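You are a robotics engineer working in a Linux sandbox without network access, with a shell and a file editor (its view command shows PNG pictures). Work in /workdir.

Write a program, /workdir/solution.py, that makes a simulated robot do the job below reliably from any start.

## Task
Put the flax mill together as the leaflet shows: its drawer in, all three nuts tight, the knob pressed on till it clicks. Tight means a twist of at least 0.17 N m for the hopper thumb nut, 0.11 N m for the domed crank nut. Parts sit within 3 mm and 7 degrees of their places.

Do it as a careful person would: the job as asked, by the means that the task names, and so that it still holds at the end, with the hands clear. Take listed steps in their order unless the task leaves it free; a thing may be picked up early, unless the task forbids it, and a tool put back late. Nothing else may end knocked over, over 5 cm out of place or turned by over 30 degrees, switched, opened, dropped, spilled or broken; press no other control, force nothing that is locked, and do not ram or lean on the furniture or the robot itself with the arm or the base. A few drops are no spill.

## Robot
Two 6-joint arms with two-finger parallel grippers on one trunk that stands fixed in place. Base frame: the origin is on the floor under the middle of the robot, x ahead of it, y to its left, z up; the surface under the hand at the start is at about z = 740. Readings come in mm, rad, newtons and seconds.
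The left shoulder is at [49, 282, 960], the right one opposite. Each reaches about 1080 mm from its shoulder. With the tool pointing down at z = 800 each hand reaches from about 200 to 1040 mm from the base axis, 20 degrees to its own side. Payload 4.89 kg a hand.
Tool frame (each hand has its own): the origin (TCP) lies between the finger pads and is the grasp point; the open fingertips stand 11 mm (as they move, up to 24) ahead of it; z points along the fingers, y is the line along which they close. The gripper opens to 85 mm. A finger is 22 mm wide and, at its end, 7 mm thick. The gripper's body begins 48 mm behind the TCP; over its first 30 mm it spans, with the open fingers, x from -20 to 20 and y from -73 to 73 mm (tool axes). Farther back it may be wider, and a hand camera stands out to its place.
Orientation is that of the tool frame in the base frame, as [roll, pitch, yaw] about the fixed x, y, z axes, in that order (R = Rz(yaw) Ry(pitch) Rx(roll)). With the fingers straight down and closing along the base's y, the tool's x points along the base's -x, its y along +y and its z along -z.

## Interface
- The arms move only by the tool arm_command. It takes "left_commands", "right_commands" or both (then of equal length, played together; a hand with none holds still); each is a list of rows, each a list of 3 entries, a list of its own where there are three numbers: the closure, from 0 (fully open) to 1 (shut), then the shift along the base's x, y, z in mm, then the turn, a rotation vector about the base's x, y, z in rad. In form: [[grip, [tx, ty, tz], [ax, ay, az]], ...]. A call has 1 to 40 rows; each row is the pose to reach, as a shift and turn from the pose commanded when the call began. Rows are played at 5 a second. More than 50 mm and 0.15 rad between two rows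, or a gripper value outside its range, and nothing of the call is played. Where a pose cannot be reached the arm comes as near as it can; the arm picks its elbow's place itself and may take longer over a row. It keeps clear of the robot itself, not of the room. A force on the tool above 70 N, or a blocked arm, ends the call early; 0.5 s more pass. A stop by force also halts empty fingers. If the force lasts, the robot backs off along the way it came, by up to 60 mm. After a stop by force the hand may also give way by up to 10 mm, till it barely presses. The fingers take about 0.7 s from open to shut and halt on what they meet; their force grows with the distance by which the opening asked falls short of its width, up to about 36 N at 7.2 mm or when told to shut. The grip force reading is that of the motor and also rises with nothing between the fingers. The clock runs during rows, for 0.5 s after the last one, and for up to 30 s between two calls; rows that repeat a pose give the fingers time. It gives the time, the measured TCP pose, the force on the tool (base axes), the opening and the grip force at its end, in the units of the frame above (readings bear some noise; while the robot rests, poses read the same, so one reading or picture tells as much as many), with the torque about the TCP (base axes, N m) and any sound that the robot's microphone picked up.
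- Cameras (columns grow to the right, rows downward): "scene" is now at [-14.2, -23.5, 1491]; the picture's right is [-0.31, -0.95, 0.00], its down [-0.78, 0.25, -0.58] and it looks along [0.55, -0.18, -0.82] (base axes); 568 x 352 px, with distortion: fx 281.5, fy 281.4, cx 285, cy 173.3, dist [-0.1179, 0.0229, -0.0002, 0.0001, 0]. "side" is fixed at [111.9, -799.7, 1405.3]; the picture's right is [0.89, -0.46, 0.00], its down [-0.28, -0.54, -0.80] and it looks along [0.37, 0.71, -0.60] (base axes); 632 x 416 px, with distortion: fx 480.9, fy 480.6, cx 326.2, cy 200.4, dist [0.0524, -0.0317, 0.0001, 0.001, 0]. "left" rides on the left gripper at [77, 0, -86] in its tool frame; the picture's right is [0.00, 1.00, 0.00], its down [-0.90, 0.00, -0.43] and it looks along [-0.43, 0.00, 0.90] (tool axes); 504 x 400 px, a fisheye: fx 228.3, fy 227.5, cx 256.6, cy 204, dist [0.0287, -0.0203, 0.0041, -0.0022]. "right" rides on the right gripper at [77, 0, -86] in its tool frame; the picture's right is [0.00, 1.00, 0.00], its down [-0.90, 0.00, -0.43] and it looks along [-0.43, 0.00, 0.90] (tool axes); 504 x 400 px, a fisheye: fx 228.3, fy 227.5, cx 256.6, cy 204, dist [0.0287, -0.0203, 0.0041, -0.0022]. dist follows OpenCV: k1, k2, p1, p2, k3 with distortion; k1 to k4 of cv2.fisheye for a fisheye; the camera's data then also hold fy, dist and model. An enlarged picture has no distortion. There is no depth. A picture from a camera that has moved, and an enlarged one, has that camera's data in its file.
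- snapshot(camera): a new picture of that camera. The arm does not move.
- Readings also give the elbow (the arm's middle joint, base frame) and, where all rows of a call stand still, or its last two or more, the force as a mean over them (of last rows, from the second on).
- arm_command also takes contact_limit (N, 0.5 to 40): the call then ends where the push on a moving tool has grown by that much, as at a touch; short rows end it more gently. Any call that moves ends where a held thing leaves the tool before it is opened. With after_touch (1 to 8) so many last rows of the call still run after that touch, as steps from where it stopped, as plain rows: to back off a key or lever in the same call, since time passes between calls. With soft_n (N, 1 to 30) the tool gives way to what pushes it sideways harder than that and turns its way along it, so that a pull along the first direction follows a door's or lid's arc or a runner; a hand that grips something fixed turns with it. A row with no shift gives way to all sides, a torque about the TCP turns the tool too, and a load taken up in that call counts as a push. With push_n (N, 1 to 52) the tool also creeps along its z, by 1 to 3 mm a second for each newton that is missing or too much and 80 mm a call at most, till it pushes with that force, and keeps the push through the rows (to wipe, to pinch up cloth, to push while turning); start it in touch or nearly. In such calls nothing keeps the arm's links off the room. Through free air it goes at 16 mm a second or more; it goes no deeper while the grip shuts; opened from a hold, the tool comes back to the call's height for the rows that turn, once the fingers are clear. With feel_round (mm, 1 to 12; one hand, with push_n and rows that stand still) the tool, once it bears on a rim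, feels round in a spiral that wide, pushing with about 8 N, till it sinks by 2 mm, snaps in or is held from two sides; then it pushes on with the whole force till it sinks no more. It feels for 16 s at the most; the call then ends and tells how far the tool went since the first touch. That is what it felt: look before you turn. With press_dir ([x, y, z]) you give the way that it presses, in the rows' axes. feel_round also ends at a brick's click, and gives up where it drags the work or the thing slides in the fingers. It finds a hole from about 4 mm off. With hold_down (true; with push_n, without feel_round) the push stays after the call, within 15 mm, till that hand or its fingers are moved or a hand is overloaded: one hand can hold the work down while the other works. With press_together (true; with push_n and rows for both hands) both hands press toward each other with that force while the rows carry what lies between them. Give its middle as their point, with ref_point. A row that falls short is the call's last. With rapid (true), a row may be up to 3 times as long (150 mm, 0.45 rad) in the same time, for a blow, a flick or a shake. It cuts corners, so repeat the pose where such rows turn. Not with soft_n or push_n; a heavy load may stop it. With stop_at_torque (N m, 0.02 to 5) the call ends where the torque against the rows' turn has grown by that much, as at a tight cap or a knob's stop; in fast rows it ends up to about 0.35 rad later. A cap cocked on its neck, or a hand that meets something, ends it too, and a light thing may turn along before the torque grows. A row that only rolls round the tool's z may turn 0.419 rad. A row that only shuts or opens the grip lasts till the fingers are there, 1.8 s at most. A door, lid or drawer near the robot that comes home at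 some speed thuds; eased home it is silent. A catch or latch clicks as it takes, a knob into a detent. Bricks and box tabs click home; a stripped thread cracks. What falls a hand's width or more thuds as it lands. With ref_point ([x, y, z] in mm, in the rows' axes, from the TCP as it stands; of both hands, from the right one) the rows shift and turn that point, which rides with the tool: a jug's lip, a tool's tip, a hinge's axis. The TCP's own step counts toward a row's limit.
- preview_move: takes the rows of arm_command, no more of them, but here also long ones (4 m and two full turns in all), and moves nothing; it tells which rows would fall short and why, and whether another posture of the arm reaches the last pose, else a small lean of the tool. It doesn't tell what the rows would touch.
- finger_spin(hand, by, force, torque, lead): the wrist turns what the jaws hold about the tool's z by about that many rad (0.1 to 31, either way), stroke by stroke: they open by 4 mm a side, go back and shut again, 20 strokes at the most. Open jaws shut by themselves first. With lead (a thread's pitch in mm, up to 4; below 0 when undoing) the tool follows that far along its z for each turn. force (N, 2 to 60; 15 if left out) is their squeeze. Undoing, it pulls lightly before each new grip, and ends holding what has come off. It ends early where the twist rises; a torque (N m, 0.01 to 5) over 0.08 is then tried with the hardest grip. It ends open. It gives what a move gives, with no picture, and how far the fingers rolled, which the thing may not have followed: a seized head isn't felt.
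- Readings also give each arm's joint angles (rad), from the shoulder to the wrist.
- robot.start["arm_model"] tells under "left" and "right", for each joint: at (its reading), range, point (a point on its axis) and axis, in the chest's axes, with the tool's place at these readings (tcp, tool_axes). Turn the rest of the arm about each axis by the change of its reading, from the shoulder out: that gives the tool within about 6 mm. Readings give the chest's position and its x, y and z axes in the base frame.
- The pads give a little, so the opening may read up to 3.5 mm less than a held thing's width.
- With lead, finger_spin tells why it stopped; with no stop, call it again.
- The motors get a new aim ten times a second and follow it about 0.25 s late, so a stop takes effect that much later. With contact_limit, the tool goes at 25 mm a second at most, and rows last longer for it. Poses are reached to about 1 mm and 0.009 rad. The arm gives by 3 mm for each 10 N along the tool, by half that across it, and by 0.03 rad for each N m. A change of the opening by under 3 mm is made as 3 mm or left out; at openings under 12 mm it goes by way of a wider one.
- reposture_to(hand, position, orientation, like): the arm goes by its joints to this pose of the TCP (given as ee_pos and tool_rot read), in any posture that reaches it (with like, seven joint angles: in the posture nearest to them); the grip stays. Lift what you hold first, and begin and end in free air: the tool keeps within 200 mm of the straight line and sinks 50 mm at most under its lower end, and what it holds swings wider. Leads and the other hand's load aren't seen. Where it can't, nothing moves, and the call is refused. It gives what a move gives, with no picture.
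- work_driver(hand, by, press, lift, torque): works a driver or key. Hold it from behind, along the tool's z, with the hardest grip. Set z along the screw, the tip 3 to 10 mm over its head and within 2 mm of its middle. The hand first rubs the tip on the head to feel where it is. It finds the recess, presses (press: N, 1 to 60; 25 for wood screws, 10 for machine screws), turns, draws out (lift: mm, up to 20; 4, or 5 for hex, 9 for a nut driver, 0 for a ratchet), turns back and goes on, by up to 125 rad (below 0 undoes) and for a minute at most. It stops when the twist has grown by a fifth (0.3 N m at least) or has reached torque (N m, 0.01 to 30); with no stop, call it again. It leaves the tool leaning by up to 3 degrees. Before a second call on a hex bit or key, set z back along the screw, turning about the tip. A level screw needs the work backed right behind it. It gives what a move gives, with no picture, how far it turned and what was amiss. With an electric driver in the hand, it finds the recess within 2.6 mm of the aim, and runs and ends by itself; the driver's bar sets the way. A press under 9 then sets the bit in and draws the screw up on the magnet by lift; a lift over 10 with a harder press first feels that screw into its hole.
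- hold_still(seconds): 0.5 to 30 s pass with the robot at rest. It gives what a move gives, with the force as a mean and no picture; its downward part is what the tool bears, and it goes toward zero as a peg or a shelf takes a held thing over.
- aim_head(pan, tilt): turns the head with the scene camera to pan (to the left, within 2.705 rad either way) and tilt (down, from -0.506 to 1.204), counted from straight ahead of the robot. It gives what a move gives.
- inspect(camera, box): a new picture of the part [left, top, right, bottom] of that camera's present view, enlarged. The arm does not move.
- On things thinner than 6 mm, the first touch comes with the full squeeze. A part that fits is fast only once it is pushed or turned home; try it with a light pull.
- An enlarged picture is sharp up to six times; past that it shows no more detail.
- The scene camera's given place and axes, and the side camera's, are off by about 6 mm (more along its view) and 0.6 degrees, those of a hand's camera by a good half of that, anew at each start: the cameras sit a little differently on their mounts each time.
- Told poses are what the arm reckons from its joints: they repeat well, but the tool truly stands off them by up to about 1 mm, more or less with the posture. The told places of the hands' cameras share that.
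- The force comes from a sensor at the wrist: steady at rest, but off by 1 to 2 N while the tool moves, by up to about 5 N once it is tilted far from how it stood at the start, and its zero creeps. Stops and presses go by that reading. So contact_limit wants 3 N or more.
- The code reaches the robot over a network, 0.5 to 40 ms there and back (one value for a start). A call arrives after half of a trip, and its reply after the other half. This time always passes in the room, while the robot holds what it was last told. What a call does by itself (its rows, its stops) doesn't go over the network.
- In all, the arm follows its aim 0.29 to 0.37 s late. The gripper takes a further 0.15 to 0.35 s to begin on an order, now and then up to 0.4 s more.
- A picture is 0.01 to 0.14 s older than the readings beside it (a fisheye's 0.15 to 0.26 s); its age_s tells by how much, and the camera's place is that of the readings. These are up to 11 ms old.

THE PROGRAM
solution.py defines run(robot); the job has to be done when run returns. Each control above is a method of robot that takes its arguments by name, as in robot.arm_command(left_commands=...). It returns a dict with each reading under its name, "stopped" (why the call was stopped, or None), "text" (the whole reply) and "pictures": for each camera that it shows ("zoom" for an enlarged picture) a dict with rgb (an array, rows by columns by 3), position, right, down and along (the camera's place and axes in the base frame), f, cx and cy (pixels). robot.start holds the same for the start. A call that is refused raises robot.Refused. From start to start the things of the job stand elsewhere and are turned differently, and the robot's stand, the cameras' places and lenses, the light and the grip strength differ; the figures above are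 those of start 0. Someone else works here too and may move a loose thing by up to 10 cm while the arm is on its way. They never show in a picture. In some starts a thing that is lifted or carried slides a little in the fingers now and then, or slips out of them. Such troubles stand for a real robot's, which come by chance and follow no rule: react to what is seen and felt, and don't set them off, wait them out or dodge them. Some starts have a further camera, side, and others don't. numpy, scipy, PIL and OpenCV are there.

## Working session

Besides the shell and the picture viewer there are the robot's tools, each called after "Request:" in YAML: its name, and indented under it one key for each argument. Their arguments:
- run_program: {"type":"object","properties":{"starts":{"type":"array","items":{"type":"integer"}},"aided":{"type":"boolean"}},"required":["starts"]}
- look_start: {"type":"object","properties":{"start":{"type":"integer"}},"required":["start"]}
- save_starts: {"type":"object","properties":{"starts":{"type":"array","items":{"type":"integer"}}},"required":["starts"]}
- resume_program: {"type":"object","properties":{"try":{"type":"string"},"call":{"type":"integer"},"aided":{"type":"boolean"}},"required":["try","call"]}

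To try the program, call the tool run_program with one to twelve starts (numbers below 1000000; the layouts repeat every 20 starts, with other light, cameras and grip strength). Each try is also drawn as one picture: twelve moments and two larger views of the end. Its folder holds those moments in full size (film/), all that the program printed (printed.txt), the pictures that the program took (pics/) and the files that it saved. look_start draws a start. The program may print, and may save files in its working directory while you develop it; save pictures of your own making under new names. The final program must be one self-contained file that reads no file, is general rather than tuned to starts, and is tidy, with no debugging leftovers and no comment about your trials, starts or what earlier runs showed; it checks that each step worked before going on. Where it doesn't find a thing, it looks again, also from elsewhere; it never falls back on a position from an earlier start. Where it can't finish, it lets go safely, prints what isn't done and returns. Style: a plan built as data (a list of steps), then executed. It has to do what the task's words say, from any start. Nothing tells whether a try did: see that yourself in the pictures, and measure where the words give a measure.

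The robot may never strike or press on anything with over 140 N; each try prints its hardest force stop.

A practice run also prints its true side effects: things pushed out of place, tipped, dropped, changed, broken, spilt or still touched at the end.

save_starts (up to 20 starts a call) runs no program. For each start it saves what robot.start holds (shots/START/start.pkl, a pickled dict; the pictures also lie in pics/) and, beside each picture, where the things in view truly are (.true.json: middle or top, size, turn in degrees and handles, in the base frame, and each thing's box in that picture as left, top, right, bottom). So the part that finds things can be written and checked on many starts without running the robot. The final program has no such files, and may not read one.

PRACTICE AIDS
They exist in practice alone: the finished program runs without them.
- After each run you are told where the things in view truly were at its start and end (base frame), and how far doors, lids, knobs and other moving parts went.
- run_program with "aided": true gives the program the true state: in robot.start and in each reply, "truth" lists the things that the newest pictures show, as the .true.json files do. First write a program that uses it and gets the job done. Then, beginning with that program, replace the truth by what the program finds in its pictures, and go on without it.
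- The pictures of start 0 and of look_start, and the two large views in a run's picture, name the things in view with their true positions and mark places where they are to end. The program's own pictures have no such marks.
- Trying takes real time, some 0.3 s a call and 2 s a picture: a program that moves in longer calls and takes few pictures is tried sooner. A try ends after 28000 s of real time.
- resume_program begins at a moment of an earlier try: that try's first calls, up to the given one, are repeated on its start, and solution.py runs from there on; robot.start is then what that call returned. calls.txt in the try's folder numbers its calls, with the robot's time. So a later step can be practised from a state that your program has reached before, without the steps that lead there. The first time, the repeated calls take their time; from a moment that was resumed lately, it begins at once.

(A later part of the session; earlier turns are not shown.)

```bash
cd /workdir; cat src/f_job.py
```

```text
# ---------------------------------------------------------------- the assembly

@dataclass(frozen=True)
class Seat:
    """Where a part goes: its place in the body's frame, the part that takes it, how far above that
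    place it may first touch, and the twists that may help it in. A kept part stays in the fingers."""
    place: tuple
    host: str
    lead: float
    twists: tuple = ()
    kept: bool = False


# How far a fitted part may stand turned, and its play along and about its own axes.
HOST_PLAY = {
    'spindle': (0, (0.3, 0.3, 0, 0.015, 0.015, 0.03)),
    'bush': (0, (1, 1, 0, 0, 0, 0)),
    'crank': (0.35, (0.4, 0.4, 0.3, 0.02, 0.02, 0.1)),
}
MOUTH = shift(y=-144, z=12.8)
HOME = shift(y=-52, z=12)
CRANK_HEIGHT, KNOB_ON_CRANK = 152.5, (CRANK_ARM, 0, 9.7)
# The crank is loose on its square: how far it hangs down when bare, and under its nut.
DROOP_BARE, DROOP_HELD = 0.22, 0.06


class Job(Bench):

    def __init__(self, robot):
        super().__init__(robot)
        self.drawer, self.crank, self.knob = (self.things[name] for name in ('drawer', 'crank', 'knob'))
        self.turner = None

    def get_bearings(self):
        """Finds the body, calibrates both cameras on it, tells its front from its back, finds the rest."""
        self.body.frame = None
        views = self.overlook() + self.overlook(660, 150)
        if not self.find_mill(views):
            raise Trouble('the body is not to be seen')
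        front, back = sum(self.set_up_camera(hand) for hand in self.hands)
        if abs(front - back) < 0.1:
            raise Trouble('the slot is not to be seen')
        self.body.frame = self.body.frame @ turn(z=pi * (back > front))
        self.look_round(views)

    def taker(self, thing, *places):
        return self.turner if self.turner and thing.kind == 'domed nut' else self.hand_for(*places)

    def fetch(self, thing, goal, merit):
        """Picks a thing up with a hand that also reaches the goal; gives that hand."""
        for _ in range(8):
            if thing.frame is None:
                raise Trouble(f'the {thing.kind} is not to be seen')
            hand = self.taker(thing, thing.middle, goal)
            if thing.fallen or max(hand.strain(thing.middle), hand.strain(goal)) > hand.REACH:
                self.move_aside(thing)
            elif self.pick(self.use(hand), thing, lambda hold: merit(hand, hold)):
                return hand
        raise Trouble(f'the {thing.kind} could not be picked up')

    def nearest_hand(self, thing):
        return self.use(min(self.hands, key=lambda hand: apart(hand.tool, thing.frame)))

    def take_hold(self, thing):
        """Has a hand hold the body or a part that is on it; gives that hand."""
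        for hand in self.hands:
            if hand.load is thing:
                return hand
        hand = self.use(self.taker(thing, thing.middle))
        grasp = self.grasp_for(hand, thing)
        if not grasp:
            raise Trouble(f'there is no room for the fingers at the {thing.kind}')
        tool, opening = grasp
        offside = inv(thing.frame) @ tool
        self.travel(hand, self.above(hand, tool) @ shift(-35), opening)
        self.sight_mill(hand)
        hand.move(self.above(hand, thing.frame @ offside), shift(z=25) @ thing.frame @ offside)
        self.grab(hand, thing, thing.frame @ offside)
        return hand

    # ---- the drawer

    def setback(self):
        """How far the body has to go backward for the drawer to come in past the leaflet."""
        for back in range(0, 181, 5):
            frame = self.body.frame @ shift(y=back)
            past_leaflet = clearance([(LANE, frame)], self.leaflet_bodies()) > (12 if back else 5)
            if past_leaflet and apply(frame, [0, -133, 0])[0] > 240:
                return back
        raise Trouble('there is no room for the drawer in front of the body')

    def keep_clear(self):
        """The room that loose things must stay out of: the drawer's way in, and the body's way back."""
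        if self.drawer.fitted:
            return []
        back = self.setback()
        frames = [self.body.frame @ shift(y=y) for y in np.linspace(0, back, 3)]
        return [(LANE, frames[-1])] + [(self.body.shape, frame) for frame in frames if back]

    def make_room(self):
        for _ in range(20):
            room = self.keep_clear()
            in_the_way = [t for t in self.loose() if t.frame is not None
                          and clearance([(t.shape, t.frame)], room[t is self.drawer:]) < 6]
            if in_the_way:
                self.move_aside(max(in_the_way, key=lambda t: t.top))
            elif self.setback():
                self.draw_body_back()
            else:
                return
        raise Trouble('the way to the slot stays blocked')

    def draw_body_back(self):
        """Takes the body by the wall of its pocket and slides it backward."""
        hand = self.take_hold(self.body)
        hand.move(self.body.frame @ shift(y=self.setback()) @ inv(hand.hold), contact_limit=25)
        self.release(hand, 8)
        self.body.settle()
        hand.move(self.above(hand, hand.aim), rest=2)
        self.sight_mill(hand)

    def drawer_out(self):
        """How far the drawer stands out of its home."""
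        return -(inv(self.body.frame @ HOME) @ self.drawer.frame)[1, 3]

    def start_drawer(self):
        def merit(hand, hold):
            tool = self.body.frame @ shift(y=-4) @ MOUTH @ inv(hold)
            fits = hand.can_work_at(tool) and clearance(gripper(tool, 70), self.bodies(self.drawer)) > 4
            return 6 * (hold[0, 1] < 0) if fits else -np.inf

        def before_slot(x, y, z):
            return self.body.frame @ shift(x, y, z) @ MOUTH @ inv(hand.hold)

        self.make_room()
        hand = self.fetch(self.drawer, (self.body.frame @ MOUTH)[:3, 3], merit)
        self.inspect_host(hand, self.body, self.body.frame @ shift(y=-4) @ MOUTH)
        hand.move(before_slot(0, -5, 95), before_slot(0, -5, 45))
        if hand.move(before_slot(0, -7, 0), contact_limit=5, rest=2):
            raise Trouble('something lies in front of the slot')
        for x, z in ((0, 0), (0, 1.2), (0, -1), (1.2, 0), (-1.2, 0), (0, 2.4)):
            self.sight_load(hand)
            hand.move(before_slot(x, -3, z), before_slot(x, 56, z), contact_limit=6)
            if self.drawer_out() < 47:
                self.release(hand, 14)
                self.drawer.frame, self.drawer.fitted = self.body.frame @ shift(y=-self.drawer_out()) @ HOME, True
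                return
            hand.move(before_slot(x, -7, z), rest=2)
        raise Trouble('the drawer does not go into the slot')

    def push_drawer_home(self):
        """Pushes on the drawer's brass pull with shut fingers."""
        def pusher(out, yaw):
            return self.body.frame @ HOME @ pose([0, -out - 39, 12 + fingertip(0)], yaw) @ DOWN

        def merit(yaw):
            tool = pusher(start, yaw)
            return 9 * hand.can_turn_to(tool) + clearance(gripper(tool, 0), self.bodies(), 5) + yaw / 6

        hand, start = self.nearest_hand(self.drawer), self.drawer_out() + 7
        yaw = max((-pi / 2, pi / 2), key=merit)
        self.travel(hand, self.above(hand, pusher(start, yaw)), rest=0)
        hand.open(0)
        hand.move(shift(z=25) @ pusher(start, yaw))
        if hand.move(pusher(start, yaw), contact_limit=5):
            raise Trouble('something lies in front of the drawer')
        hand.move(pusher(-3, yaw), contact_limit=5)
        out = max((inv(self.body.frame) @ (pusher(0, yaw) - hand.tool))[1, 3], 0)
        self.drawer.frame = self.body.frame @ shift(y=-out) @ HOME
        hand.move(pusher(out + 5, yaw), self.above(hand, pusher(out + 28, yaw)), rest=2)
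        hand.open(60)
        view = self.sight_mill(hand)
        self.drawer.frame = match([view], self.drawer.shape, self.drawer.frame, 6, 0, self.bodies(self.drawer))[1]
        if self.drawer_out() > 1.8:
            raise Trouble('the drawer is not home yet')
        self.drawer.frame = self.body.frame @ HOME

    # ---- parts that go on from above

    def inspect_host(self, hand, host, seat):
        """Brings the load over its seat, a little to one side, and measures the mill and the host."""
        def outlook(offset):
            tool = hover @ shift(*offset)
            own, eye = hand.bodies(tool), (tool @ LENS)[:3, 3]
            if clearance(own, self.bodies()) < 8 or not hand.can_turn_to(tool):
                return -1
            points = apply(host.frame, host.shape.edges(apply(inv(host.frame), eye))[0][:, 0])
            seen = visible(points, eye, [own[0], own[2], *self.bodies()])
            return (seen * (1 + 3 * (points[:, 2] > host.top - 12))).sum() * (1 - norm(offset) / 400)

        hover = self.above(hand, seat @ inv(hand.hold))
        offsets = [(-35, 0), (-35, 45), (-35, -45), (0, 60), (0, -60), (-80, 0), (30, 0), (0, 0)]
        self.travel(hand, hover @ shift(*max(offsets, key=outlook)))
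        view, shape = self.sight_mill(hand), host.shape
        if host is self.body:
            self.mill_is_at(refine([view], shape, host.frame, (1, 1, 0, 0, 0, 0.02), FINE, self.bodies(host)))
        else:
            swing, play = HOST_PLAY[host.kind]
            view = hand.look(apply(host.frame, [*shape.middle[:2], shape.high[2] - 10]), shape.radius + 10)
            frame = match([view], shape, host.frame, 1.5, swing, self.bodies(host), pivot=(0, 0, 0))[1]
            host.frame = refine([view], shape, frame, play, FINE, self.bodies(host))

    def seats(self, thing, seat):
        """The upright poses in which a part may sit on its seat."""
        host, period = self.things[seat.host], thing.shape.period
        place = apply(self.body.frame, seat.place)
        if thing is self.knob:
            place = apply(host.frame, [CRANK_ARM, 0, host.shape.high[2]]) - [0, 0, seat.lead]
        elif host is not self.body:
            place[:2] = apply(host.frame, [0, 0, host.shape.high[2]])[:2]
        if thing is self.crank:
            return [pose(place, self.crank_bearing() + wrap(yaw_of(host.frame) - self.crank_bearing(), pi / 2))]
        first = self.crank_bearing() if thing.kind == 'spindle' else yaw_of(self.body.frame)
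        return [pose(place, first + yaw) for yaw in np.arange(0, 2 * pi - 0.01, period or pi / 12)]

    def put_on(self, name, seat):
        def rating(hand, hold, frame):
            tool = frame @ inv(hold)
            if not hand.can_turn_to(tool):
                return -np.inf
            gap = clearance(gripper(tool, GRIPS[thing.kind].width + 10), self.bodies(thing, host), 6)
            return gap - 0.5 * abs(hand.wrist(tool) - (hand.wrist(hand.tool) if hand.load else 0))

        def merit(hand, hold):
            return max(rating(hand, hold, frame) for frame in self.seats(thing, seat)) if thing.shape.period else 0

        thing, host = self.things[name], self.things[seat.host]
        first = self.seats(thing, seat)[0]
        if thing.fallen and self.is_seated(self.use(self.hand_for(first[:3, 3])), thing, first):
            return
        hand = self.fetch(thing, first[:3, 3], merit)
        if thing.kind.endswith('nut'):
            start = self.stroke(hand, thing, first)[0] - 0.15
            goal = min(self.seats(thing, seat), key=lambda frame: abs(hand.wrist(frame @ inv(hand.hold)) - start))
        else:
            goal = max(self.seats(thing, seat), key=lambda frame: rating(hand, hand.hold, frame))
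        for _ in range(3):
            self.inspect_host(hand, host, goal)
            goal = min(self.seats(thing, seat), key=lambda frame: abs(wrap(yaw_of(frame) - yaw_of(goal))))
            if self.lower(hand, goal, seat):
                thing.fitted = True
                return seat.kept or self.leave(hand, pose(goal[:3, 3], yaw_of(thing.frame)))
        raise Trouble(f'the {name} does not go down to its place')

    def lower(self, hand, goal, seat):
        """Lowers the load onto its seat, feeling for it if need be; tells whether it got all the way down."""
        def tool(z, yaw=0.0):
            return shift(z=z) @ goal @ turn(z=yaw) @ inv(hand.hold)

        def height():
            return (hand.load.frame - goal)[2, 3]

        hand.move(tool(max(height() - 2, seat.lead + 9)), tool(seat.lead + 9), rest=2)
        self.sight_load(hand)
        hand.move(tool(seat.lead + 3), tool(-3), contact_limit=5)
        for yaw in seat.twists:
            if height() > 2:
                hand.move(shift(z=2) @ hand.aim, tool(height() + 2, yaw))
                hand.move(tool(-3, yaw), contact_limit=5)
        if height() > 2:
            hand.move(hand.aim, rest=2, push_n=6, feel_round=3)
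            hand.rise(-height() - 3, contact_limit=5)
        return height() < 2

    def leave(self, hand, frame):
        """Lets go of a part that is on its seat, and makes sure that it stays there."""
        thing = hand.load
        self.release(hand)
        if not self.is_seated(hand, thing, frame):
            raise Trouble(f'the {thing.kind} is not to be seen in its place')

    def is_seated(self, hand, thing, frame):
        """Looks for a part in a pose on the mill, from two sides if need be; notes it as fitted if it is there."""
        elsewhere, eyes = None if thing.fitted else thing.frame, []
        thing.frame = self.crank_pose(yaw_of(frame), DROOP_BARE) if thing is self.crank else frame
        for _ in range(2):
            self.travel(hand, self.vantage(hand, thing, eyes))
            view = hand.look(thing.middle, max(thing.shape.radius, thing.shape.high[2] * 0.35) + 10)
            score, seen = match([view], thing.shape, thing.frame, 2.5, 0.25, self.bodies(thing), pivot=(0, 0, 0))
            thing.fitted, thing.fallen = score > FOUND, score <= FOUND
            if thing.fitted:
                thing.frame = self.crank_pose(yaw_of(seen), DROOP_BARE) if thing is self.crank else frame
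                return True
            eyes.append(view.eye)
        thing.frame = elsewhere
        return False

    # ---- nuts

    def crank_bearing(self):
        """Where the crank is to point: at the hand that will hold it while the other turns the domed nut."""
        def bearing(turner):
            x, y = self.other(turner).base - self.body.middle[:2]
            return np.arctan2(y, x)

        def strain(turner):
            nut = self.things['domed nut']
            to_nut = 0 if nut.frame is None else min(turner.strain(nut.middle), turner.REACH)
            return max(self.other(turner).strain(wrist_point(self.fork(bearing(turner)))),
                       turner.strain(self.body.middle), to_nut)

        self.turner = self.turner or min(self.hands, key=strain)
        return bearing(self.turner)

    def crank_pose(self, yaw, droop):
        hub = pose(apply(self.body.frame, [0, 0, CRANK_HEIGHT]), yaw)
        return hub @ shift(11.5) @ turn(y=droop) @ shift(-11.5)

    def fork(self, yaw):
        """The tool pose at which open fingers stand on both sides of the end of a crank at a bearing."""
        return self.crank_pose(yaw, 0) @ pose([66, 0, -6.5], pi) @ DOWN @ turn(y=-0.68) @ shift(z=-23)

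    def stroke(self, hand, nut, frame):
        """The wrist angles from which and to which a hand can turn a nut clockwise without touching."""
        grip = GRIPS[nut.kind]
        tool = shift(*frame[:3, 3]) @ shift(z=-Screwing.DEPTH) @ grip.tools()[0]
        if nut.kind == 'domed nut':
            others = gripper(self.fork(yaw_of(self.crank.frame)), 36) + self.bodies(*self.fitted())
        else:
            others = self.bodies(nut, self.body)
        wrists = np.arange(-hand.WRIST_RANGE + 0.1, hand.WRIST_RANGE - 0.05, 0.06)
        free = [clearance(gripper(turn_about(tool, w - hand.wrist(tool)), grip.width + 8), others, 4) > 1.5
                for w in wrists]
        bounds = np.flatnonzero(np.diff(np.r_[0, free, 0])).reshape(-1, 2)
        first, last = max(bounds, key=lambda b: b[1] - b[0], default=(0, 0))
        if last - first < 12:
            raise Trouble(f'there is no room to turn the {nut.kind}')
        return wrists[last - 1], wrists[first]

    def tighten(self, name, twist):
        nut = self.things[name]
        hand = self.take_hold(nut)
        Screwing(hand, nut, *self.stroke(hand, nut, nut.frame)).run(twist)

    def tighten_on_crank(self, name, twist):
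        """Tightens a nut on the spindle while the other hand keeps the crank from going round."""
        blocker, fork = self.other(self.take_hold(self.things[name])), self.fork(yaw_of(self.crank.frame))
        self.travel(blocker, fork @ shift(z=-70), 36, rest=0)
        try:
            if blocker.move(fork, contact_limit=6):
                raise Trouble('the fingers do not get round the crank')
            self.tighten(name, twist)
        finally:
            blocker.move(fork @ shift(z=-70), contact_limit=15)
        self.crank.frame = self.crank_pose(yaw_of(self.crank.frame), DROOP_HELD)

    # ---- the knob

    def crank_is_at(self, bearing):
        """Notes how far the crank, with the knob on its pin, stands turned from the body's length."""
        yaw = yaw_of(self.body.frame) + bearing
        self.crank.frame = self.crank_pose(yaw, DROOP_HELD)
        self.knob.frame = self.crank.frame @ pose(KNOB_ON_CRANK, yaw_of(self.knob.frame) - yaw)

    def swing_crank(self):
        """Leads the crank round by its knob till it lies along the body."""
        def bearing():
            x, y, _ = apply(inv(self.body.frame), self.knob.frame[:3, 3])
            return np.arctan2(y, x)

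        hand, rows = self.take_hold(self.knob), []
        for angle in np.linspace(bearing(), 0, int(abs(bearing()) / 0.12) + 2):
            self.crank_is_at(angle)
            rows.append((hand.closure, self.knob.frame @ inv(hand.hold)))
        hand.play(rows + rows[-1:], contact_limit=10)
        self.release(hand)
        self.crank_is_at(bearing())
        if abs(bearing()) > 0.05:
            raise Trouble('the crank does not follow')

    def press_on(self, thing, most, enough=lambda: False):
        """Presses on a part with shut fingers, a little more each time up to a force, and eases off."""
        hand = self.nearest_hand(thing)
        top = apply(thing.frame, [0, 0, thing.shape.high[2]])
        tool = pose(top + [0, 0, fingertip(0)], yaw_of(hand.tool)) @ DOWN
        self.travel(hand, shift(z=16) @ tool, rest=0)
        hand.open(0)
        unloaded = hand.force[2]
        if not hand.move(shift(z=-14) @ tool, contact_limit=3):
            raise Trouble(f'the fingers do not meet the {thing.kind}')
        for _ in range(25):
            if not enough() and hand.force[2] - unloaded < most:
                hand.rise(-1.5, contact_limit=30)
        hand.play([(hand.closure, shift(z=z) @ hand.aim) for z in np.cumsum(np.linspace(0.4, 1.6, 22))])

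    def press_knob(self):
        def clicked():
            return any(sound in hand.heard for hand in self.hands for sound in ('snap', 'click'))

        if not clicked():
            self.press_on(self.knob, 36, clicked)
        if not clicked():
            raise Trouble('the knob did not click')

    def level_crank(self):
        """A press on the knob leaves the crank hanging low; a light one on the nut brings it back up."""
        self.press_on(self.things['domed nut'], 7)

    # ---- ending and beginning again

    def finish(self):
        hand = self.nearest_hand(self.knob)
        hand.move(self.above(hand, hand.aim), rest=2)
        self.sight_mill(hand)
        self.park(hand)

    def let_go(self):
        """Opens fingers that are shut on the mill, lifts both hands, and puts down what they carry."""
        for hand in self.hands:
            clamped = hand.opening > 3 and hand.closure > closure_for(hand.opening - 3)
            if hand.load.fitted if hand.load else clamped:
                self.release(hand)
            hand.move(self.above(hand, hand.aim), contact_limit=30)
        for hand in self.hands:
            if hand.load:
                hand.load.fallen = True
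                self.put_down(self.use(hand))

    def start_afresh(self, thoroughly):
        """Frees the hands and looks where everything is now."""
        self.let_go()
        if thoroughly:
            for thing in self.loose():
                thing.frame = None
        if self.body.frame is not None:
            self.look_round()

    def withdraw(self):
        for action in (self.let_go, *(partial(self.park, hand) for hand in self.hands)):
            with suppress(Trouble, self.refusal):
                action()


class Screwing:
    """Turns a nut down its thread, stroke by stroke, between two angles of the wrist."""

    PITCH, DEPTH, MOST_TURNS, GIVE = 1.0, 6.0, 10, 0.1

    def __init__(self, hand, nut, start, end):
        self.hand, self.nut, self.start, self.end = hand, nut, start, end
        self.width = GRIPS[nut.kind].width
        self.shut, self.open = closure_for(self.width - 8), closure_for(self.width + 7.5)
        self.turns = 0.0

    def left(self, tool):
        return self.hand.wrist(tool) - self.end

    def roll(self, rows, closure, angle):
        """Adds rows that turn the hand clockwise by an angle; shut fingers follow the thread down."""
        n = int(abs(angle) / Hand.ROW_ROLL) + 1
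        turns = angle / (2 * pi) * (closure != self.open)
        sink = turns * self.PITCH * ((self.nut.frame - rows[-1][1] @ self.hand.hold)[2, 3] < self.DEPTH)
        for _ in range(n):
            rows.append((closure, rows[-1][1] @ shift(z=sink / n) @ turn(z=angle / n)))
        self.turns += turns

    def regrip(self, rows):
        rows.append((self.open, rows[-1][1]))
        self.roll(rows, self.open, self.hand.wrist(rows[-1][1]) - self.start)
        rows.append((self.shut, rows[-1][1]))

    def catch_thread(self):
        """Makes the first stroke about the nut's axis, and then brings the hand onto that axis."""
        hand, axis = self.hand, self.hand.hold[:3, 3]
        hand.move(shift(z=-0.3) @ turn_about(hand.aim, -np.clip(self.left(hand.aim), 0, 2), axis), stop_at_torque=0.12)
        hand.open(self.width + 7.5)
        hand.move(shift(*(apply(hand.aim, axis) - hand.aim[:3, 3])[:2]) @ hand.aim)

    def spin(self):
        """Makes a few quick strokes; tells whether the twist rose."""
        hand = self.hand
        rows = [(self.open, shift(*np.clip(self.GIVE * hand.force[:2], -1, 1)) @ hand.aim)]
        while len(rows) + 2 * (self.start - self.end) / Hand.ROW_ROLL + 4 < Hand.ROWS or len(rows) == 1:
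            self.regrip(rows)
            self.roll(rows, self.shut, self.left(rows[-1][1]))
        return hand.play(rows, stop_at_torque=0.11)

    def pull_tight(self, twist):
        """Goes on in short steps, feeling the twist after each; tells whether the nut is tight."""
        hand, felt = self.hand, [0.0]
        while len(felt) < (30 if max(felt) > 0.1 else 9):
            rows = [(1.0, hand.aim)]
            if len(felt) == 1 or self.left(hand.aim) < 0.1:
                self.regrip(rows)
                del rows[0]
            self.roll(rows, 1.0, 0.05 if felt[-1] > twist - 0.08 else 0.1)
            hand.play(rows)
            felt.append(hand.torque[2])
            if sum(f > twist + 0.05 for f in felt) == 2:
                return True
        return False

    def run(self, twist):
        self.catch_thread()
        while not ((self.spin() or self.turns > self.MOST_TURNS) and self.pull_tight(twist)):
            if self.turns > self.MOST_TURNS + 2 or 'crack' in self.hand.heard:
                raise Trouble(f'the {self.nut.kind} does not get tight')
        self.hand.open(self.width + 9)
        self.nut.frame = shift(z=-self.DEPTH) @ self.nut.frame


# ---------------------------------------------------------------- the plan

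@dataclass(frozen=True)
class Step:
    what: str
    action: object
    details: tuple = ()


PLAN = [
    Step('find the parts', Job.get_bearings),
    Step('start the drawer in its slot', Job.start_drawer),
    Step('push the drawer home', Job.push_drawer_home),
    Step('seat the burr ring', Job.put_on, ('ring', Seat((0, 0, 68), 'body', 12, twists=(0.07, -0.07)))),
    Step('stand the spindle in the ring', Job.put_on, ('spindle', Seat((0, 0, 68), 'body', 22))),
    Step('put the hopper on', Job.put_on, ('hopper', Seat((0, 0, 80), 'body', 92))),
    Step('start the first thumb nut', Job.put_on, ('thumb nut', Seat((STUDS[0], 0, 92), 'body', 7, kept=True))),
    Step('tighten the first thumb nut', Job.tighten, ('thumb nut', 0.17)),
    Step('start the second thumb nut', Job.put_on, ('second thumb nut', Seat((STUDS[1], 0, 92), 'body', 7, kept=True))),
    Step('tighten the second thumb nut', Job.tighten, ('second thumb nut', 0.17)),
    Step('put the flanged bush in', Job.put_on, ('bush', Seat((0, 0, 121), 'spindle', 51))),
    Step('put the cover on', Job.put_on, ('cover', Seat((0, 0, 132), 'bush', 40))),
    Step('put the spacer collar on', Job.put_on, ('collar', Seat((0, 0, 142), 'spindle', 30))),
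    Step('put the crank on', Job.put_on,
         ('crank', Seat((0, 0, CRANK_HEIGHT), 'spindle', 19.5, twists=(0.25, -0.25, 0.5, -0.5, 0.75)))),
    Step('start the domed nut', Job.put_on, ('domed nut', Seat((0, 0, 168), 'spindle', 4, kept=True))),
    Step('tighten the domed nut', Job.tighten_on_crank, ('domed nut', 0.11)),
    Step('set the knob on its pin', Job.put_on, ('knob', Seat((CRANK_ARM, 0, 163), 'crank', 14.5, kept=True))),
    Step('swing the crank to where the leaflet shows it', Job.swing_crank),
    Step('press the knob till it clicks', Job.press_knob),
    Step('level the crank', Job.level_crank),
    Step('take the hands away', Job.finish),
]
ATTEMPTS = 5


def run(robot):
    job = Job(robot)
    for k, step in enumerate(PLAN):
        for attempt in range(ATTEMPTS):
            try:
                if attempt:
                    job.start_afresh(thoroughly=attempt > 2)
                step.action(job, *step.details)
                print(f'Done: {step.what}.')
                break
            except (Trouble, robot.Refused) as trouble:
                print(f'Trying to {step.what}: {trouble}.')
        else:
            job.withdraw()
            print('Not done: ' + '; '.join(s.what for s in PLAN[k:]) + '.')
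            return
```

```bash
cd /workdir; cat src/e_bench.py
```

```text
# ---------------------------------------------------------------- finding, fetching and carrying

FOUND, SEEN = 0.2, 0.25
FINE = (0.8, 0.5, 0.4, 0.3)


def opening_for(width):
    return max(width + 14, 26)


def resting(shape, hold, width):
    """The tool pose that sets a held shape on the table at the origin, as upright as the hand can."""
    x, _, z = hold[:3, 2] if abs(hold[1, 2]) < 0.9 else -hold[:3, 1]
    for pitch in np.linspace(np.clip(np.arctan2(x, -z), -1.15, 1.15), 0, 14):
        tool = DOWN @ turn(y=pitch)
        tool = shift(*-apply(tool @ hold, shape.middle)[:2], TABLE - lowest([(shape, tool @ hold)])) @ tool
        tips, wrist = (lowest([body]) - TABLE for body in gripper(tool, width))
        if tips > -1.5 and wrist > 6:
            break
    return shift(z=max(0, 1 - tips)) @ tool


def pinches(thing):
    """The ways to close level fingers on a thing as it lies: merit, tool pose and the width there."""
    pitches = np.r_[0, np.outer([0.25, 0.5, 0.65, 0.8, 0.95, 1.1], [1, -1]).ravel()]
    for point, width, lines in PINCHES[thing.kind]:
        level = [line for line in lines @ thing.frame[:3, :3].T if abs(line[2]) < 0.25]
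        for (x, y, _), pitch, depth, aside in product(level, pitches, (6, 2), (0, -7, 7)):
            tool = pose(apply(thing.frame, point), np.arctan2(-x, y)) @ DOWN @ turn(y=pitch)
            tool = tool @ shift(aside, 0, depth - fingertip(width))
            tips, wrist = (lowest([body]) - TABLE for body in gripper(tool, width))
            if tips > 1.2 and wrist > 6:
                hold = inv(tool) @ thing.frame
                rest = resting(thing.shape, hold, width)
                left_over = tilt_of(rest @ hold) + 0.02 * (lowest([(thing.shape, rest @ hold)]) - TABLE)
                leaning = pitch ** 2 + tilt_of(rest @ DOWN) ** 2
                yield 0.2 * depth - 0.15 * abs(aside) - 2 * leaning - 20 * left_over, tool, width


class Bench:
    """The two hands and what is known of the things on the table."""

    TILES = [(u, v, u + 140, v + 140) for u in (126, 246) for v in (0, 120)]

    def __init__(self, robot):
        self.hands = [Hand(robot, 'left'), Hand(robot, 'right')]
        self.things = {kind: Thing(kind) for kind in SHAPES}
        self.things['second thumb nut'] = Thing('thumb nut')
        self.leaflet, self.body = self.things['leaflet'], self.things['body']
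        self.body.fitted = True
        self.survey, self.missed, self.refusal = None, [], robot.Refused

    def bodies(self, *but):
        """The (shape, pose) pairs of the things that stand in a known place."""
        but = [*but, *(hand.load for hand in self.hands)]
        return [(t.shape, t.frame) for t in self.things.values() if t.frame is not None and t not in but]

    def leaflet_bodies(self):
        return self.bodies(*self.loose(), *self.fitted())

    def loose(self):
        held = [hand.load for hand in self.hands]
        return [t for t in self.things.values() if not t.fitted and t is not self.leaflet and t not in held]

    def fitted(self):
        return [t for t in self.things.values() if t.fitted]

    def mill(self):
        """The shape of the body with all that is on it so far, in the body's frame."""
        fitted = self.fitted()
        if len(fitted) == 1:
            return self.body.shape
        return joined([(t.shape, inv(self.body.frame) @ t.frame) for t in fitted])

    def mill_is_at(self, frame):
        change = frame @ inv(self.body.frame)
        for thing in self.fitted():
            thing.frame = change @ thing.frame

    def other(self, hand):
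        return self.hands[hand is self.hands[0]]

    def hand_for(self, *places):
        return min(self.hands, key=lambda hand: max(hand.strain(p) for p in places))

    def taker(self, thing, *places):
        """The hand that is to handle a thing at some places."""
        return self.hand_for(*places)

    # ---- moving

    def over_loose(self):
        """A height that clears the loose parts wherever they are."""
        return TABLE + 18 + max([25] + [t.shape.high[2] for t in self.loose()])

    def over_all(self):
        return max([self.over_loose()] + [t.top + 15 for t in self.fitted() if t.frame is not None])

    def above(self, hand, tool):
        return hand.lifted(tool, self.over_all())

    def route(self, hand, goal):
        """The corners of a way up, across and down to a goal. A load stays low while the way is free."""
        def across(start, end, height):
            ends = hand.lifted(start, height), hand.lifted(end, height)
            lack = max(0, height - min(lowest(hand.bodies(tool)) for tool in hand.way(*ends)))
            return [shift(z=lack) @ tool for tool in (ends[0], *hand.way(*ends))]

        def is_free(tool, obstacles, margin):
            return clearance(hand.bodies(tool), obstacles, margin) >= margin

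        corners = [hand.aim]
        if hand.load:
            way = across(hand.aim, shift(z=TABLE - goal[2, 3]) @ goal, self.over_loose())
            free = list(takewhile(lambda tool: is_free(tool, self.bodies(*self.loose()), 25), way))
            corners += free[:1] + free[-1:]
        if apart(corners[-1], goal) > 1 or norm(rotation_between(corners[-1], goal)) > 0.02:
            for extra in range(0, 241, 30):
                way = [shift(z=extra) @ tool for tool in across(corners[-1], goal, self.over_all())]
                if all(is_free(tool, self.leaflet_bodies(), 10) for tool in way[1:-1]):
                    break
            corners += [way[0], way[-1]]
        return [b for a, b in zip(corners, corners[1:]) if min(norm(b - a), norm(b - goal)) > 0.5] + [goal]

    def travel(self, hand, goal, opening=None, rest=2):
        hand.move(*self.route(hand, goal), opening=opening, rest=rest)

    def first_reached(self, hand, options):
        """The first of a few options, each led by a tool pose, that the arm can get to, or None."""
        return next((option for option in islice(options, 6) if hand.reaches(*self.route(hand, option[0]))), None)

    def park(self, hand):
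        place = pose([400, 500 * hand.sign, TABLE + 350]) @ DOWN
        if apart(hand.tool, place) > 20:
            self.travel(hand, place, rest=0)

    def use(self, hand):
        self.park(self.other(hand))
        return hand

    # ---- surveying

    def overlook(self, x=520, y=240):
        """A view of the table by each hand."""
        for hand in sorted(self.hands, key=lambda hand: hand.sign * hand.tool[1, 3]):
            station = pose([x, y * hand.sign, TABLE + 450]) @ DOWN
            lifted = shift(z=(station - hand.aim)[2, 3] * 0.6) @ hand.aim
            hand.move(lifted, station, opening=None if hand.load else 85, rest=2)
        views = [hand.pictures(self.TILES) for hand in self.hands]
        for view in views:
            chart = Chart(view, view.eye[:2] - [120, 220], view.eye[:2] + [220, 220], TABLE, 4)
            view.camera.cast = view.camera.cast + np.median(chart.hues[chart.known], 0)
        return views

    def find_mill(self, views):
        self.survey = Survey(views)
        score, frame = match(views, self.leaflet.shape, shift(700, 0, TABLE), 250, 0.45, finest=2.5)
        self.leaflet.frame = frame if score > 0.15 else None
        taken = self.leaflet_bodies()
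        if self.body.frame is None:
            spots = self.survey.spots(self.body.shape, taken, 2)
            score, frame = best_of([self.survey.test(self.body, spot, taken) for spot in spots])
            self.body.frame = frame if score > FOUND else None
        else:
            score, frame = match(views, self.mill(), self.body.frame, 12, 0.1, taken=taken, finest=1.0)
            if score < SEEN:
                score, frame = match(views, self.mill(), self.body.frame, 120, 1.5, taken=taken, finest=1.0)
            if score > FOUND:
                self.mill_is_at(frame)
        return score > FOUND

    def find_among(self, things, spots):
        """Shares some spots out among things. A spot where a close look missed a thing counts for less."""
        def merit(thing, score, frame):
            place = apply(frame, thing.shape.middle)
            return score * 0.6 ** sum(kind == thing.kind and norm(place - p) < 20 for kind, p in self.missed)

        tried = [[self.survey.test(thing, spot, self.bodies()) for spot in spots] for thing in things]
        merits = np.array([[merit(thing, *found) for found in row] for thing, row in zip(things, tried)])
        for k, j in zip(*linear_sum_assignment(merits.reshape(len(things), len(spots)), maximize=True)):
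            things[k].frame = tried[k][j][1] if tried[k][j][0] > FOUND else None

    def find_parts(self):
        """Finds the loose parts that are not where they were known to be, the large ones first."""
        for thing in self.loose():
            if thing.frame is not None:
                views, others = self.survey.nearest(thing.middle), self.bodies(thing)
                if match(views, thing.shape, thing.frame, 4, 0.05, others)[0] < SEEN:
                    thing.frame = None
        missing = [t for t in self.loose() if t.frame is None]
        for thing in missing:
            if thing.kind not in BRASS:
                most = 2 if thing.shape.radius > 40 else 12
                self.find_among([thing], self.survey.spots(thing.shape, self.bodies(), most))
        brass = [t for t in missing if t.kind in BRASS]
        if brass:
            self.find_among(brass, self.survey.spots(SHAPES['bush'], self.bodies(), len(brass) + 2))
        return [t for t in missing if t.frame is None]

    def look_round(self, views=None):
        """Looks where everything is; from further places, and for fallen parts, if something is missing."""
        views = views or self.overlook() + self.overlook(660, 150)
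        for station in ((420, 430), (720, 430), None):
            missing = self.find_parts() if self.find_mill(views) else [self.body]
            if not missing or not station:
                return
            for thing in missing:
                thing.fallen = not thing.fitted
            views = views + self.overlook(*station)

    def miss(self, thing):
        """Forgets the place of a thing that a close look does not show there."""
        self.missed.append((thing.kind, thing.middle))
        thing.frame, thing.fallen = None, True
        return Trouble(f'the {thing.kind} is not where it was')

    def set_up_camera(self, hand):
        """Calibrates a hand's camera on the body; gives how much like the slot each long side looks."""
        self.use(hand)
        frame, views = self.body.frame, []
        sides = [frame @ pose([0, 0, 135], yaw) @ shift(-60) @ DOWN for yaw in (-pi / 2, pi / 2)]
        sides = [s if hand.can_turn_to(s) else turn_about(s, -0.3 * np.sign(hand.wrist(s))) for s in sides]
        sides.sort(key=lambda tool: abs(hand.wrist(tool)))
        high = [pose(frame[:3, 3] + [20, y * hand.sign, 330]) @ DOWN for y in (110, -70)]
        for tool in high + sides:
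            self.travel(hand, self.cleared(hand, self.workable(hand, tool)), opening=85)
            views.append(hand.look(apply(frame, [0, 0, 70]), 115))
        frame = calibrate(views, self.body.shape, frame)
        if min(scan([view], self.body.shape, [frame], 0, 0.7)[0] for view in views) < 0.3:
            hand.camera.mount = np.eye(4)
            raise Trouble('the body does not look the same from all sides')
        self.body.frame = frame
        return np.array([match(views[2:], SLOT, frame @ turn(z=yaw), 0.5, 0, [(self.body.shape, frame)], finest=0.7)[0]
                         for yaw in (0, pi)])

    def workable(self, hand, tool):
        """A pose drawn toward the middle of the table till the arm can stand there."""
        while hand.strain(wrist_point(tool)) > hand.REACH:
            tool = shift(*10 * unit([600, 0] - tool[:2, 3])) @ tool
        return tool

    def cleared(self, hand, tool):
        """A pose raised till the hand is well clear of everything."""
        while clearance(hand.bodies(tool) + gripper(tool, 85), self.bodies()) < 10:
            tool = shift(z=15) @ tool
        return tool

    # ---- looking closely

    def vantage(self, hand, thing, eyes=()):
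        """A pose with a good view of a thing, from another side than the eyes had."""
        def merit(tool):
            ray = (tool @ LENS)[:3, 3] - thing.middle
            seen = visible(apply(thing.frame, thing.shape.points[::7]), thing.middle + ray, self.bodies(thing))
            news = sum(min(norm(unit(ray) - unit(eye - thing.middle)), 0.6) for eye in eyes)
            return 10 * seen.mean() + 8 * news - norm(ray) / 50 - 0.3 * abs(hand.wrist(tool) - hand.wrist(hand.tool))

        tools = [self.workable(hand, pose(thing.middle, k * pi / 6) @ DOWN) for k in range(12)]
        tools = [self.cleared(hand, hand.lifted(t, self.over_loose() + 25)) for t in tools if hand.can_turn_to(t)]
        ahead = [t for t in tools if apply(inv(t), thing.middle)[0] > -40] or tools
        return max(ahead, key=merit)

    def examine(self, thing):
        """Looks at a loose thing from two sides, to tell just where and which way up it lies."""
        hand = self.use(min(self.hands, key=lambda hand: norm(thing.middle[:2] - hand.base)))
        size, others, views, found = norm(thing.shape.high - thing.shape.low) / 2, self.bodies(thing), [], []
        reach = 16 + 0.6 * size * thing.fallen
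        for _ in range(2):
            self.travel(hand, self.vantage(hand, thing, [view.eye for view in views]), 85)
            views.append(hand.look(thing.middle, size + reach))
        for shape, laid in thing.postures:
            score, frame = match(views, shape, shift(*(thing.middle - shape.middle)[:2], TABLE), reach, pi, others)
            frame = refine(views, shape, frame, (2, 2, 0, 0, 0, 0.1 * bool(shape.period)), FINE, others)
            found.append((score, frame @ laid))
        score, frame = best_of(found)
        if score < SEEN:
            raise self.miss(thing)
        thing.frame = frame
        thing.fallen = not thing.upright
        return found

    def sight(self, hand, thing, reach):
        """Measures where an upright thing stands, and makes sure that it is what it was taken for."""
        shape, others = thing.shape, self.bodies(thing)
        view = hand.look(thing.middle, max(shape.radius, shape.high[2] * 0.35) + reach + 4)
        swing = pi if shape.radius < 40 and reach > 5 else max(0.02 * reach, 6 / shape.radius * (shape.radius < 40))
        score, frame = match([view], shape, thing.frame, reach, swing, others)
        if thing.kind in BRASS:
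            def merit(other):
                fit = match([view], other.shape, frame, 5, 0, others)[0]
                return fit * len(view.edges(other.shape, frame, others)[0]) ** 0.25

            truly = max([thing] + [t for t in self.loose() if t.kind in BRASS and t.kind != thing.kind], key=merit)
            if truly is not thing and match([view], truly.shape, frame, 5, 0, others)[0] > SEEN:
                thing.frame, truly.frame = truly.frame, frame
                thing.fallen, truly.fallen = truly.fallen, False
                return False
        if score < SEEN:
            raise self.miss(thing)
        thing.frame = refine([view], shape, frame, (2, 2, 0, 0, 0, 0.1 * bool(shape.period)), FINE, others)
        return True

    def sight_mill(self, hand):
        """Measures where the mill stands; gives the view."""
        mill, frame = self.mill(), self.body.frame
        others = self.bodies(*self.fitted())
        view = hand.look(apply(frame, [0, 0, 0.4 * mill.high[2] + 50]), 95)
        score, frame = match([view], mill, frame, 8, 0.05, others, finest=0.6)
        if score < FOUND:
            raise Trouble('the mill is not where it was')
        self.mill_is_at(refine([view], mill, frame, (2, 2, 0, 0, 0, 0.03), (1.2, 0.8, 0.6), others))
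        return view

    def look_at_load(self, hand):
        shape = hand.load.shape
        return hand.look(hand.load.middle, max(shape.radius, shape.high[2] * 0.4) + 12, with_load=False)

    def note_hold(self, hand, view, frame):
        hand.load.frame, hand.hold, hand.pictured = frame, inv(hand.tool) @ frame, inv(view.frame) @ frame

    def sight_load(self, hand):
        """Measures how the load sits in the fingers now; it may have slid or swung between the pads."""
        shape, view = hand.load.shape, self.look_at_load(hand)
        before, step = view.frame @ hand.pictured, max(0.3, shape.radius / 120)
        pads = hand.tool @ shift(z=fingertip(hand.opening) - 5)
        frame = refine([view], shape, before, (0.3, 0.4, 0.3, 0.002, 0.01, 0.003), FINE, pivot=pads)
        score = scan([view], shape, [frame], 0, step)[0]
        if score < 0.8 * hand.pictured_score:
            slides = [pads @ shift(z=z) @ turn(y=a) @ inv(pads) @ before
                      for z in range(-2, 13) for a in np.arange(-0.5, 0.51, 0.0625)]
            slid = scan([view], shape, slides, max(1.2, shape.radius / 8), 2 * step)[1]
            slid = refine([view], shape, slid, (1, 0.7, 2, 0.002, 0.1, 0.01), (1.5, 1) + FINE, pivot=pads)
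            slid_score = scan([view], shape, [slid], 0, step)[0]
            if slid_score > 1.25 * score:
                frame, score = slid, slid_score
        if score < 0.5 * hand.pictured_score:
            raise Trouble(f'the {hand.load.kind} sits askew in the fingers')
        self.note_hold(hand, view, frame)
        return norm((frame - before)[:3, 3]), 100 * score

    # ---- taking and leaving

    def grasp_for(self, hand, thing, merit=lambda hold: 0):
        """The tool pose and the opening with which an upright thing is best taken from above, or None.

        Merit rates the thing's pose in the tool frame for what is to be done with it."""
        grip, others = GRIPS[thing.kind], self.bodies(thing)
        top = apply(thing.frame, [[*grip.at, thing.shape.high[2]]])
        options = []
        for tool in grip.tools():
            hold, tool = inv(tool), thing.frame @ tool
            if hand.can_work_at(tool):
                for opening in (opening_for(grip.width), grip.width + 8)[thing is self.body:]:
                    gap = clearance(gripper(tool, opening), others, 8)
                    if gap > 5:
                        break
                if gap > 1.5:
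                    in_view = visible(top, (tool @ LENS)[:3, 3], others)[0]
                    effort = abs(hand.wrist(tool) - hand.wrist(hand.tool)) + abs(hand.wrist(tool))
                    options.append((gap + 0.3 * opening + 5 * in_view - 0.5 * effort + merit(hold), tool, opening))
        options.sort(key=lambda option: -option[0])
        return self.first_reached(hand, (option[1:] for option in options if np.isfinite(option[0])))

    def pick(self, hand, thing, merit):
        """Takes an upright thing from above, after two looks; tells whether it could be taken so."""
        for reach in (16, 5):
            grasp = self.grasp_for(hand, thing, merit)
            if not grasp:
                self.move_aside(thing)
                return False
            tool, opening = grasp
            hover = shift(z=thing.top + 8 - tool[2, 3] + fingertip(opening)) @ tool
            far = self.cleared(hand, self.workable(hand, self.above(hand, hover) @ shift(-20)))
            self.travel(hand, far if reach > 5 else hover, opening)
            if not self.sight(hand, thing, reach):
                return False
        if not thing.shape.period:
            thing.frame = pose(thing.frame[:3, 3], yaw_of(hand.tool))
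        grip = GRIPS[thing.kind]
        self.grab(hand, thing, min((thing.frame @ t for t in grip.tools()), key=lambda t: norm((t - tool)[:3, :3])))
        view = self.look_at_load(hand)
        frame = match([view], thing.shape, thing.frame, 3, 0.3 if thing.shape.radius < 20 else 0.04)[1]
        frame = refine([view], thing.shape, frame, (2, 2, 0, 0, 0, 0.05 * bool(thing.shape.period)), FINE)
        self.note_hold(hand, view, frame)
        hand.pictured_score = scan([view], thing.shape, [frame], 0, max(0.3, thing.shape.radius / 120))[0]
        return True

    def grab(self, hand, thing, tool, width=None, slack=3.5):
        """Comes straight down to a tool pose and shuts the fingers on a thing."""
        width = width or GRIPS[thing.kind].width
        over = shift(z=max(0, hand.aim[2, 3] - tool[2, 3] - 4)) @ tool
        if hand.move(over, tool, contact_limit=5) and hand.tool[2, 3] > tool[2, 3] + 2.5:
            thing.fallen = not thing.fitted
            raise Trouble(f'the fingers met something on the way down to the {thing.kind}')
        hand.open(0)
        if not -slack < hand.opening - width < slack:
            hand.open(opening_for(max(width, hand.opening)))
            thing.fallen = not thing.fitted
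            raise Trouble(f'the fingers did not close on the {thing.kind}')
        hand.load, hand.load_width, hand.hold = thing, hand.opening, inv(hand.tool) @ thing.frame

    def release(self, hand, spare=10):
        hand.open(max(hand.opening + spare, 20))

    def keep_clear(self):
        """The (shape, pose) pairs of the room that loose things must stay out of."""
        return []

    def move_aside(self, thing):
        """Takes a thing however it can be had, and puts it down in the open, as upright as can be.

        A fallen thing that turns out to stand upright is left where it is."""
        was_fallen = thing.fallen
        self.examine(thing)
        if was_fallen and not thing.fallen:
            return
        ways = sorted(pinches(thing), key=lambda way: -way[0])
        hands = sorted(self.hands, key=lambda hand: norm(thing.middle[:2] - hand.base))
        for margin, hand in product((5, 1.5), hands):
            roomy = ((tool, width) for merit, tool, width in ways if (margin < 5 or merit > ways[0][0] - 4)
                     and hand.can_work_at(tool) and self.has_room(thing, tool, opening_for(width), margin))
            way = self.first_reached(self.use(hand), roomy)
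            if way:
                tool, width = way
                self.travel(hand, shift(z=thing.top + 30 - tool[2, 3]) @ tool, opening_for(width))
                self.grab(hand, thing, tool, width, 12 if thing.kind == 'ring' else 5)
                return self.put_down(hand)
        raise Trouble(f'there is no room for the fingers at the {thing.kind}')

    def has_room(self, thing, tool, opening, margin):
        hand = gripper(tool, opening)
        return (clearance(hand, self.bodies(thing), margin) >= margin
                and clearance(hand, [(thing.shape, thing.frame)], 1) >= 1)

    def free_spots(self, hand):
        """Tool poses and places for the load on the bare table, the nearest first, where it can be had again."""
        thing, rest = hand.load, resting(hand.load.shape, hand.hold, hand.opening)
        r = thing.shape.radius + 25 + (0 if tilt_of(rest @ hand.hold) < 0.1 else 25)
        halo = Shape(Lathe('', [(r, 0), (r, 40), (max(r, 55), 41), (max(r, 70), 140)]))
        places = np.array([(x, y, TABLE) for x in range(280, 760, 20) for y in range(-500, 501, 20)], float)
        places = places[self.survey.from_edge(places) > r + 30]
        obstacles = self.bodies() + self.keep_clear()
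        for place in sorted(places, key=lambda p: norm(p[:2] - thing.middle[:2])):
            taker = self.taker(thing, place, self.body.middle)
            handy = max(taker.strain(place), hand.strain(place)) < hand.REACH - 150
            if handy and clearance([(halo, shift(*place))], obstacles, 3) > 2:
                tools = [pose([*place[:2], 0], k * pi / 4) @ rest for k in range(8)]
                for tool in sorted(tools, key=lambda tool: abs(abs(hand.wrist(tool)) - pi / 2)
                                   + 0.2 * abs(hand.wrist(tool) - hand.wrist(hand.tool))):
                    if hand.can_work_at(tool) and clearance(gripper(tool, hand.opening + 14), self.bodies()) > 10:
                        yield tool, place
                        break

    def put_down(self, hand):
        spot = self.first_reached(hand, self.free_spots(hand))
        if not spot:
            raise Trouble(f'there is no room to put the {hand.load.kind} down')
        tool = spot[0]
        self.travel(hand, shift(z=16) @ tool, rest=0)
        hand.move(shift(z=-10) @ tool, contact_limit=4)
        thing = hand.load
        self.release(hand, 14)
        thing.settle()
        hand.move(self.above(hand, hand.aim))
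```

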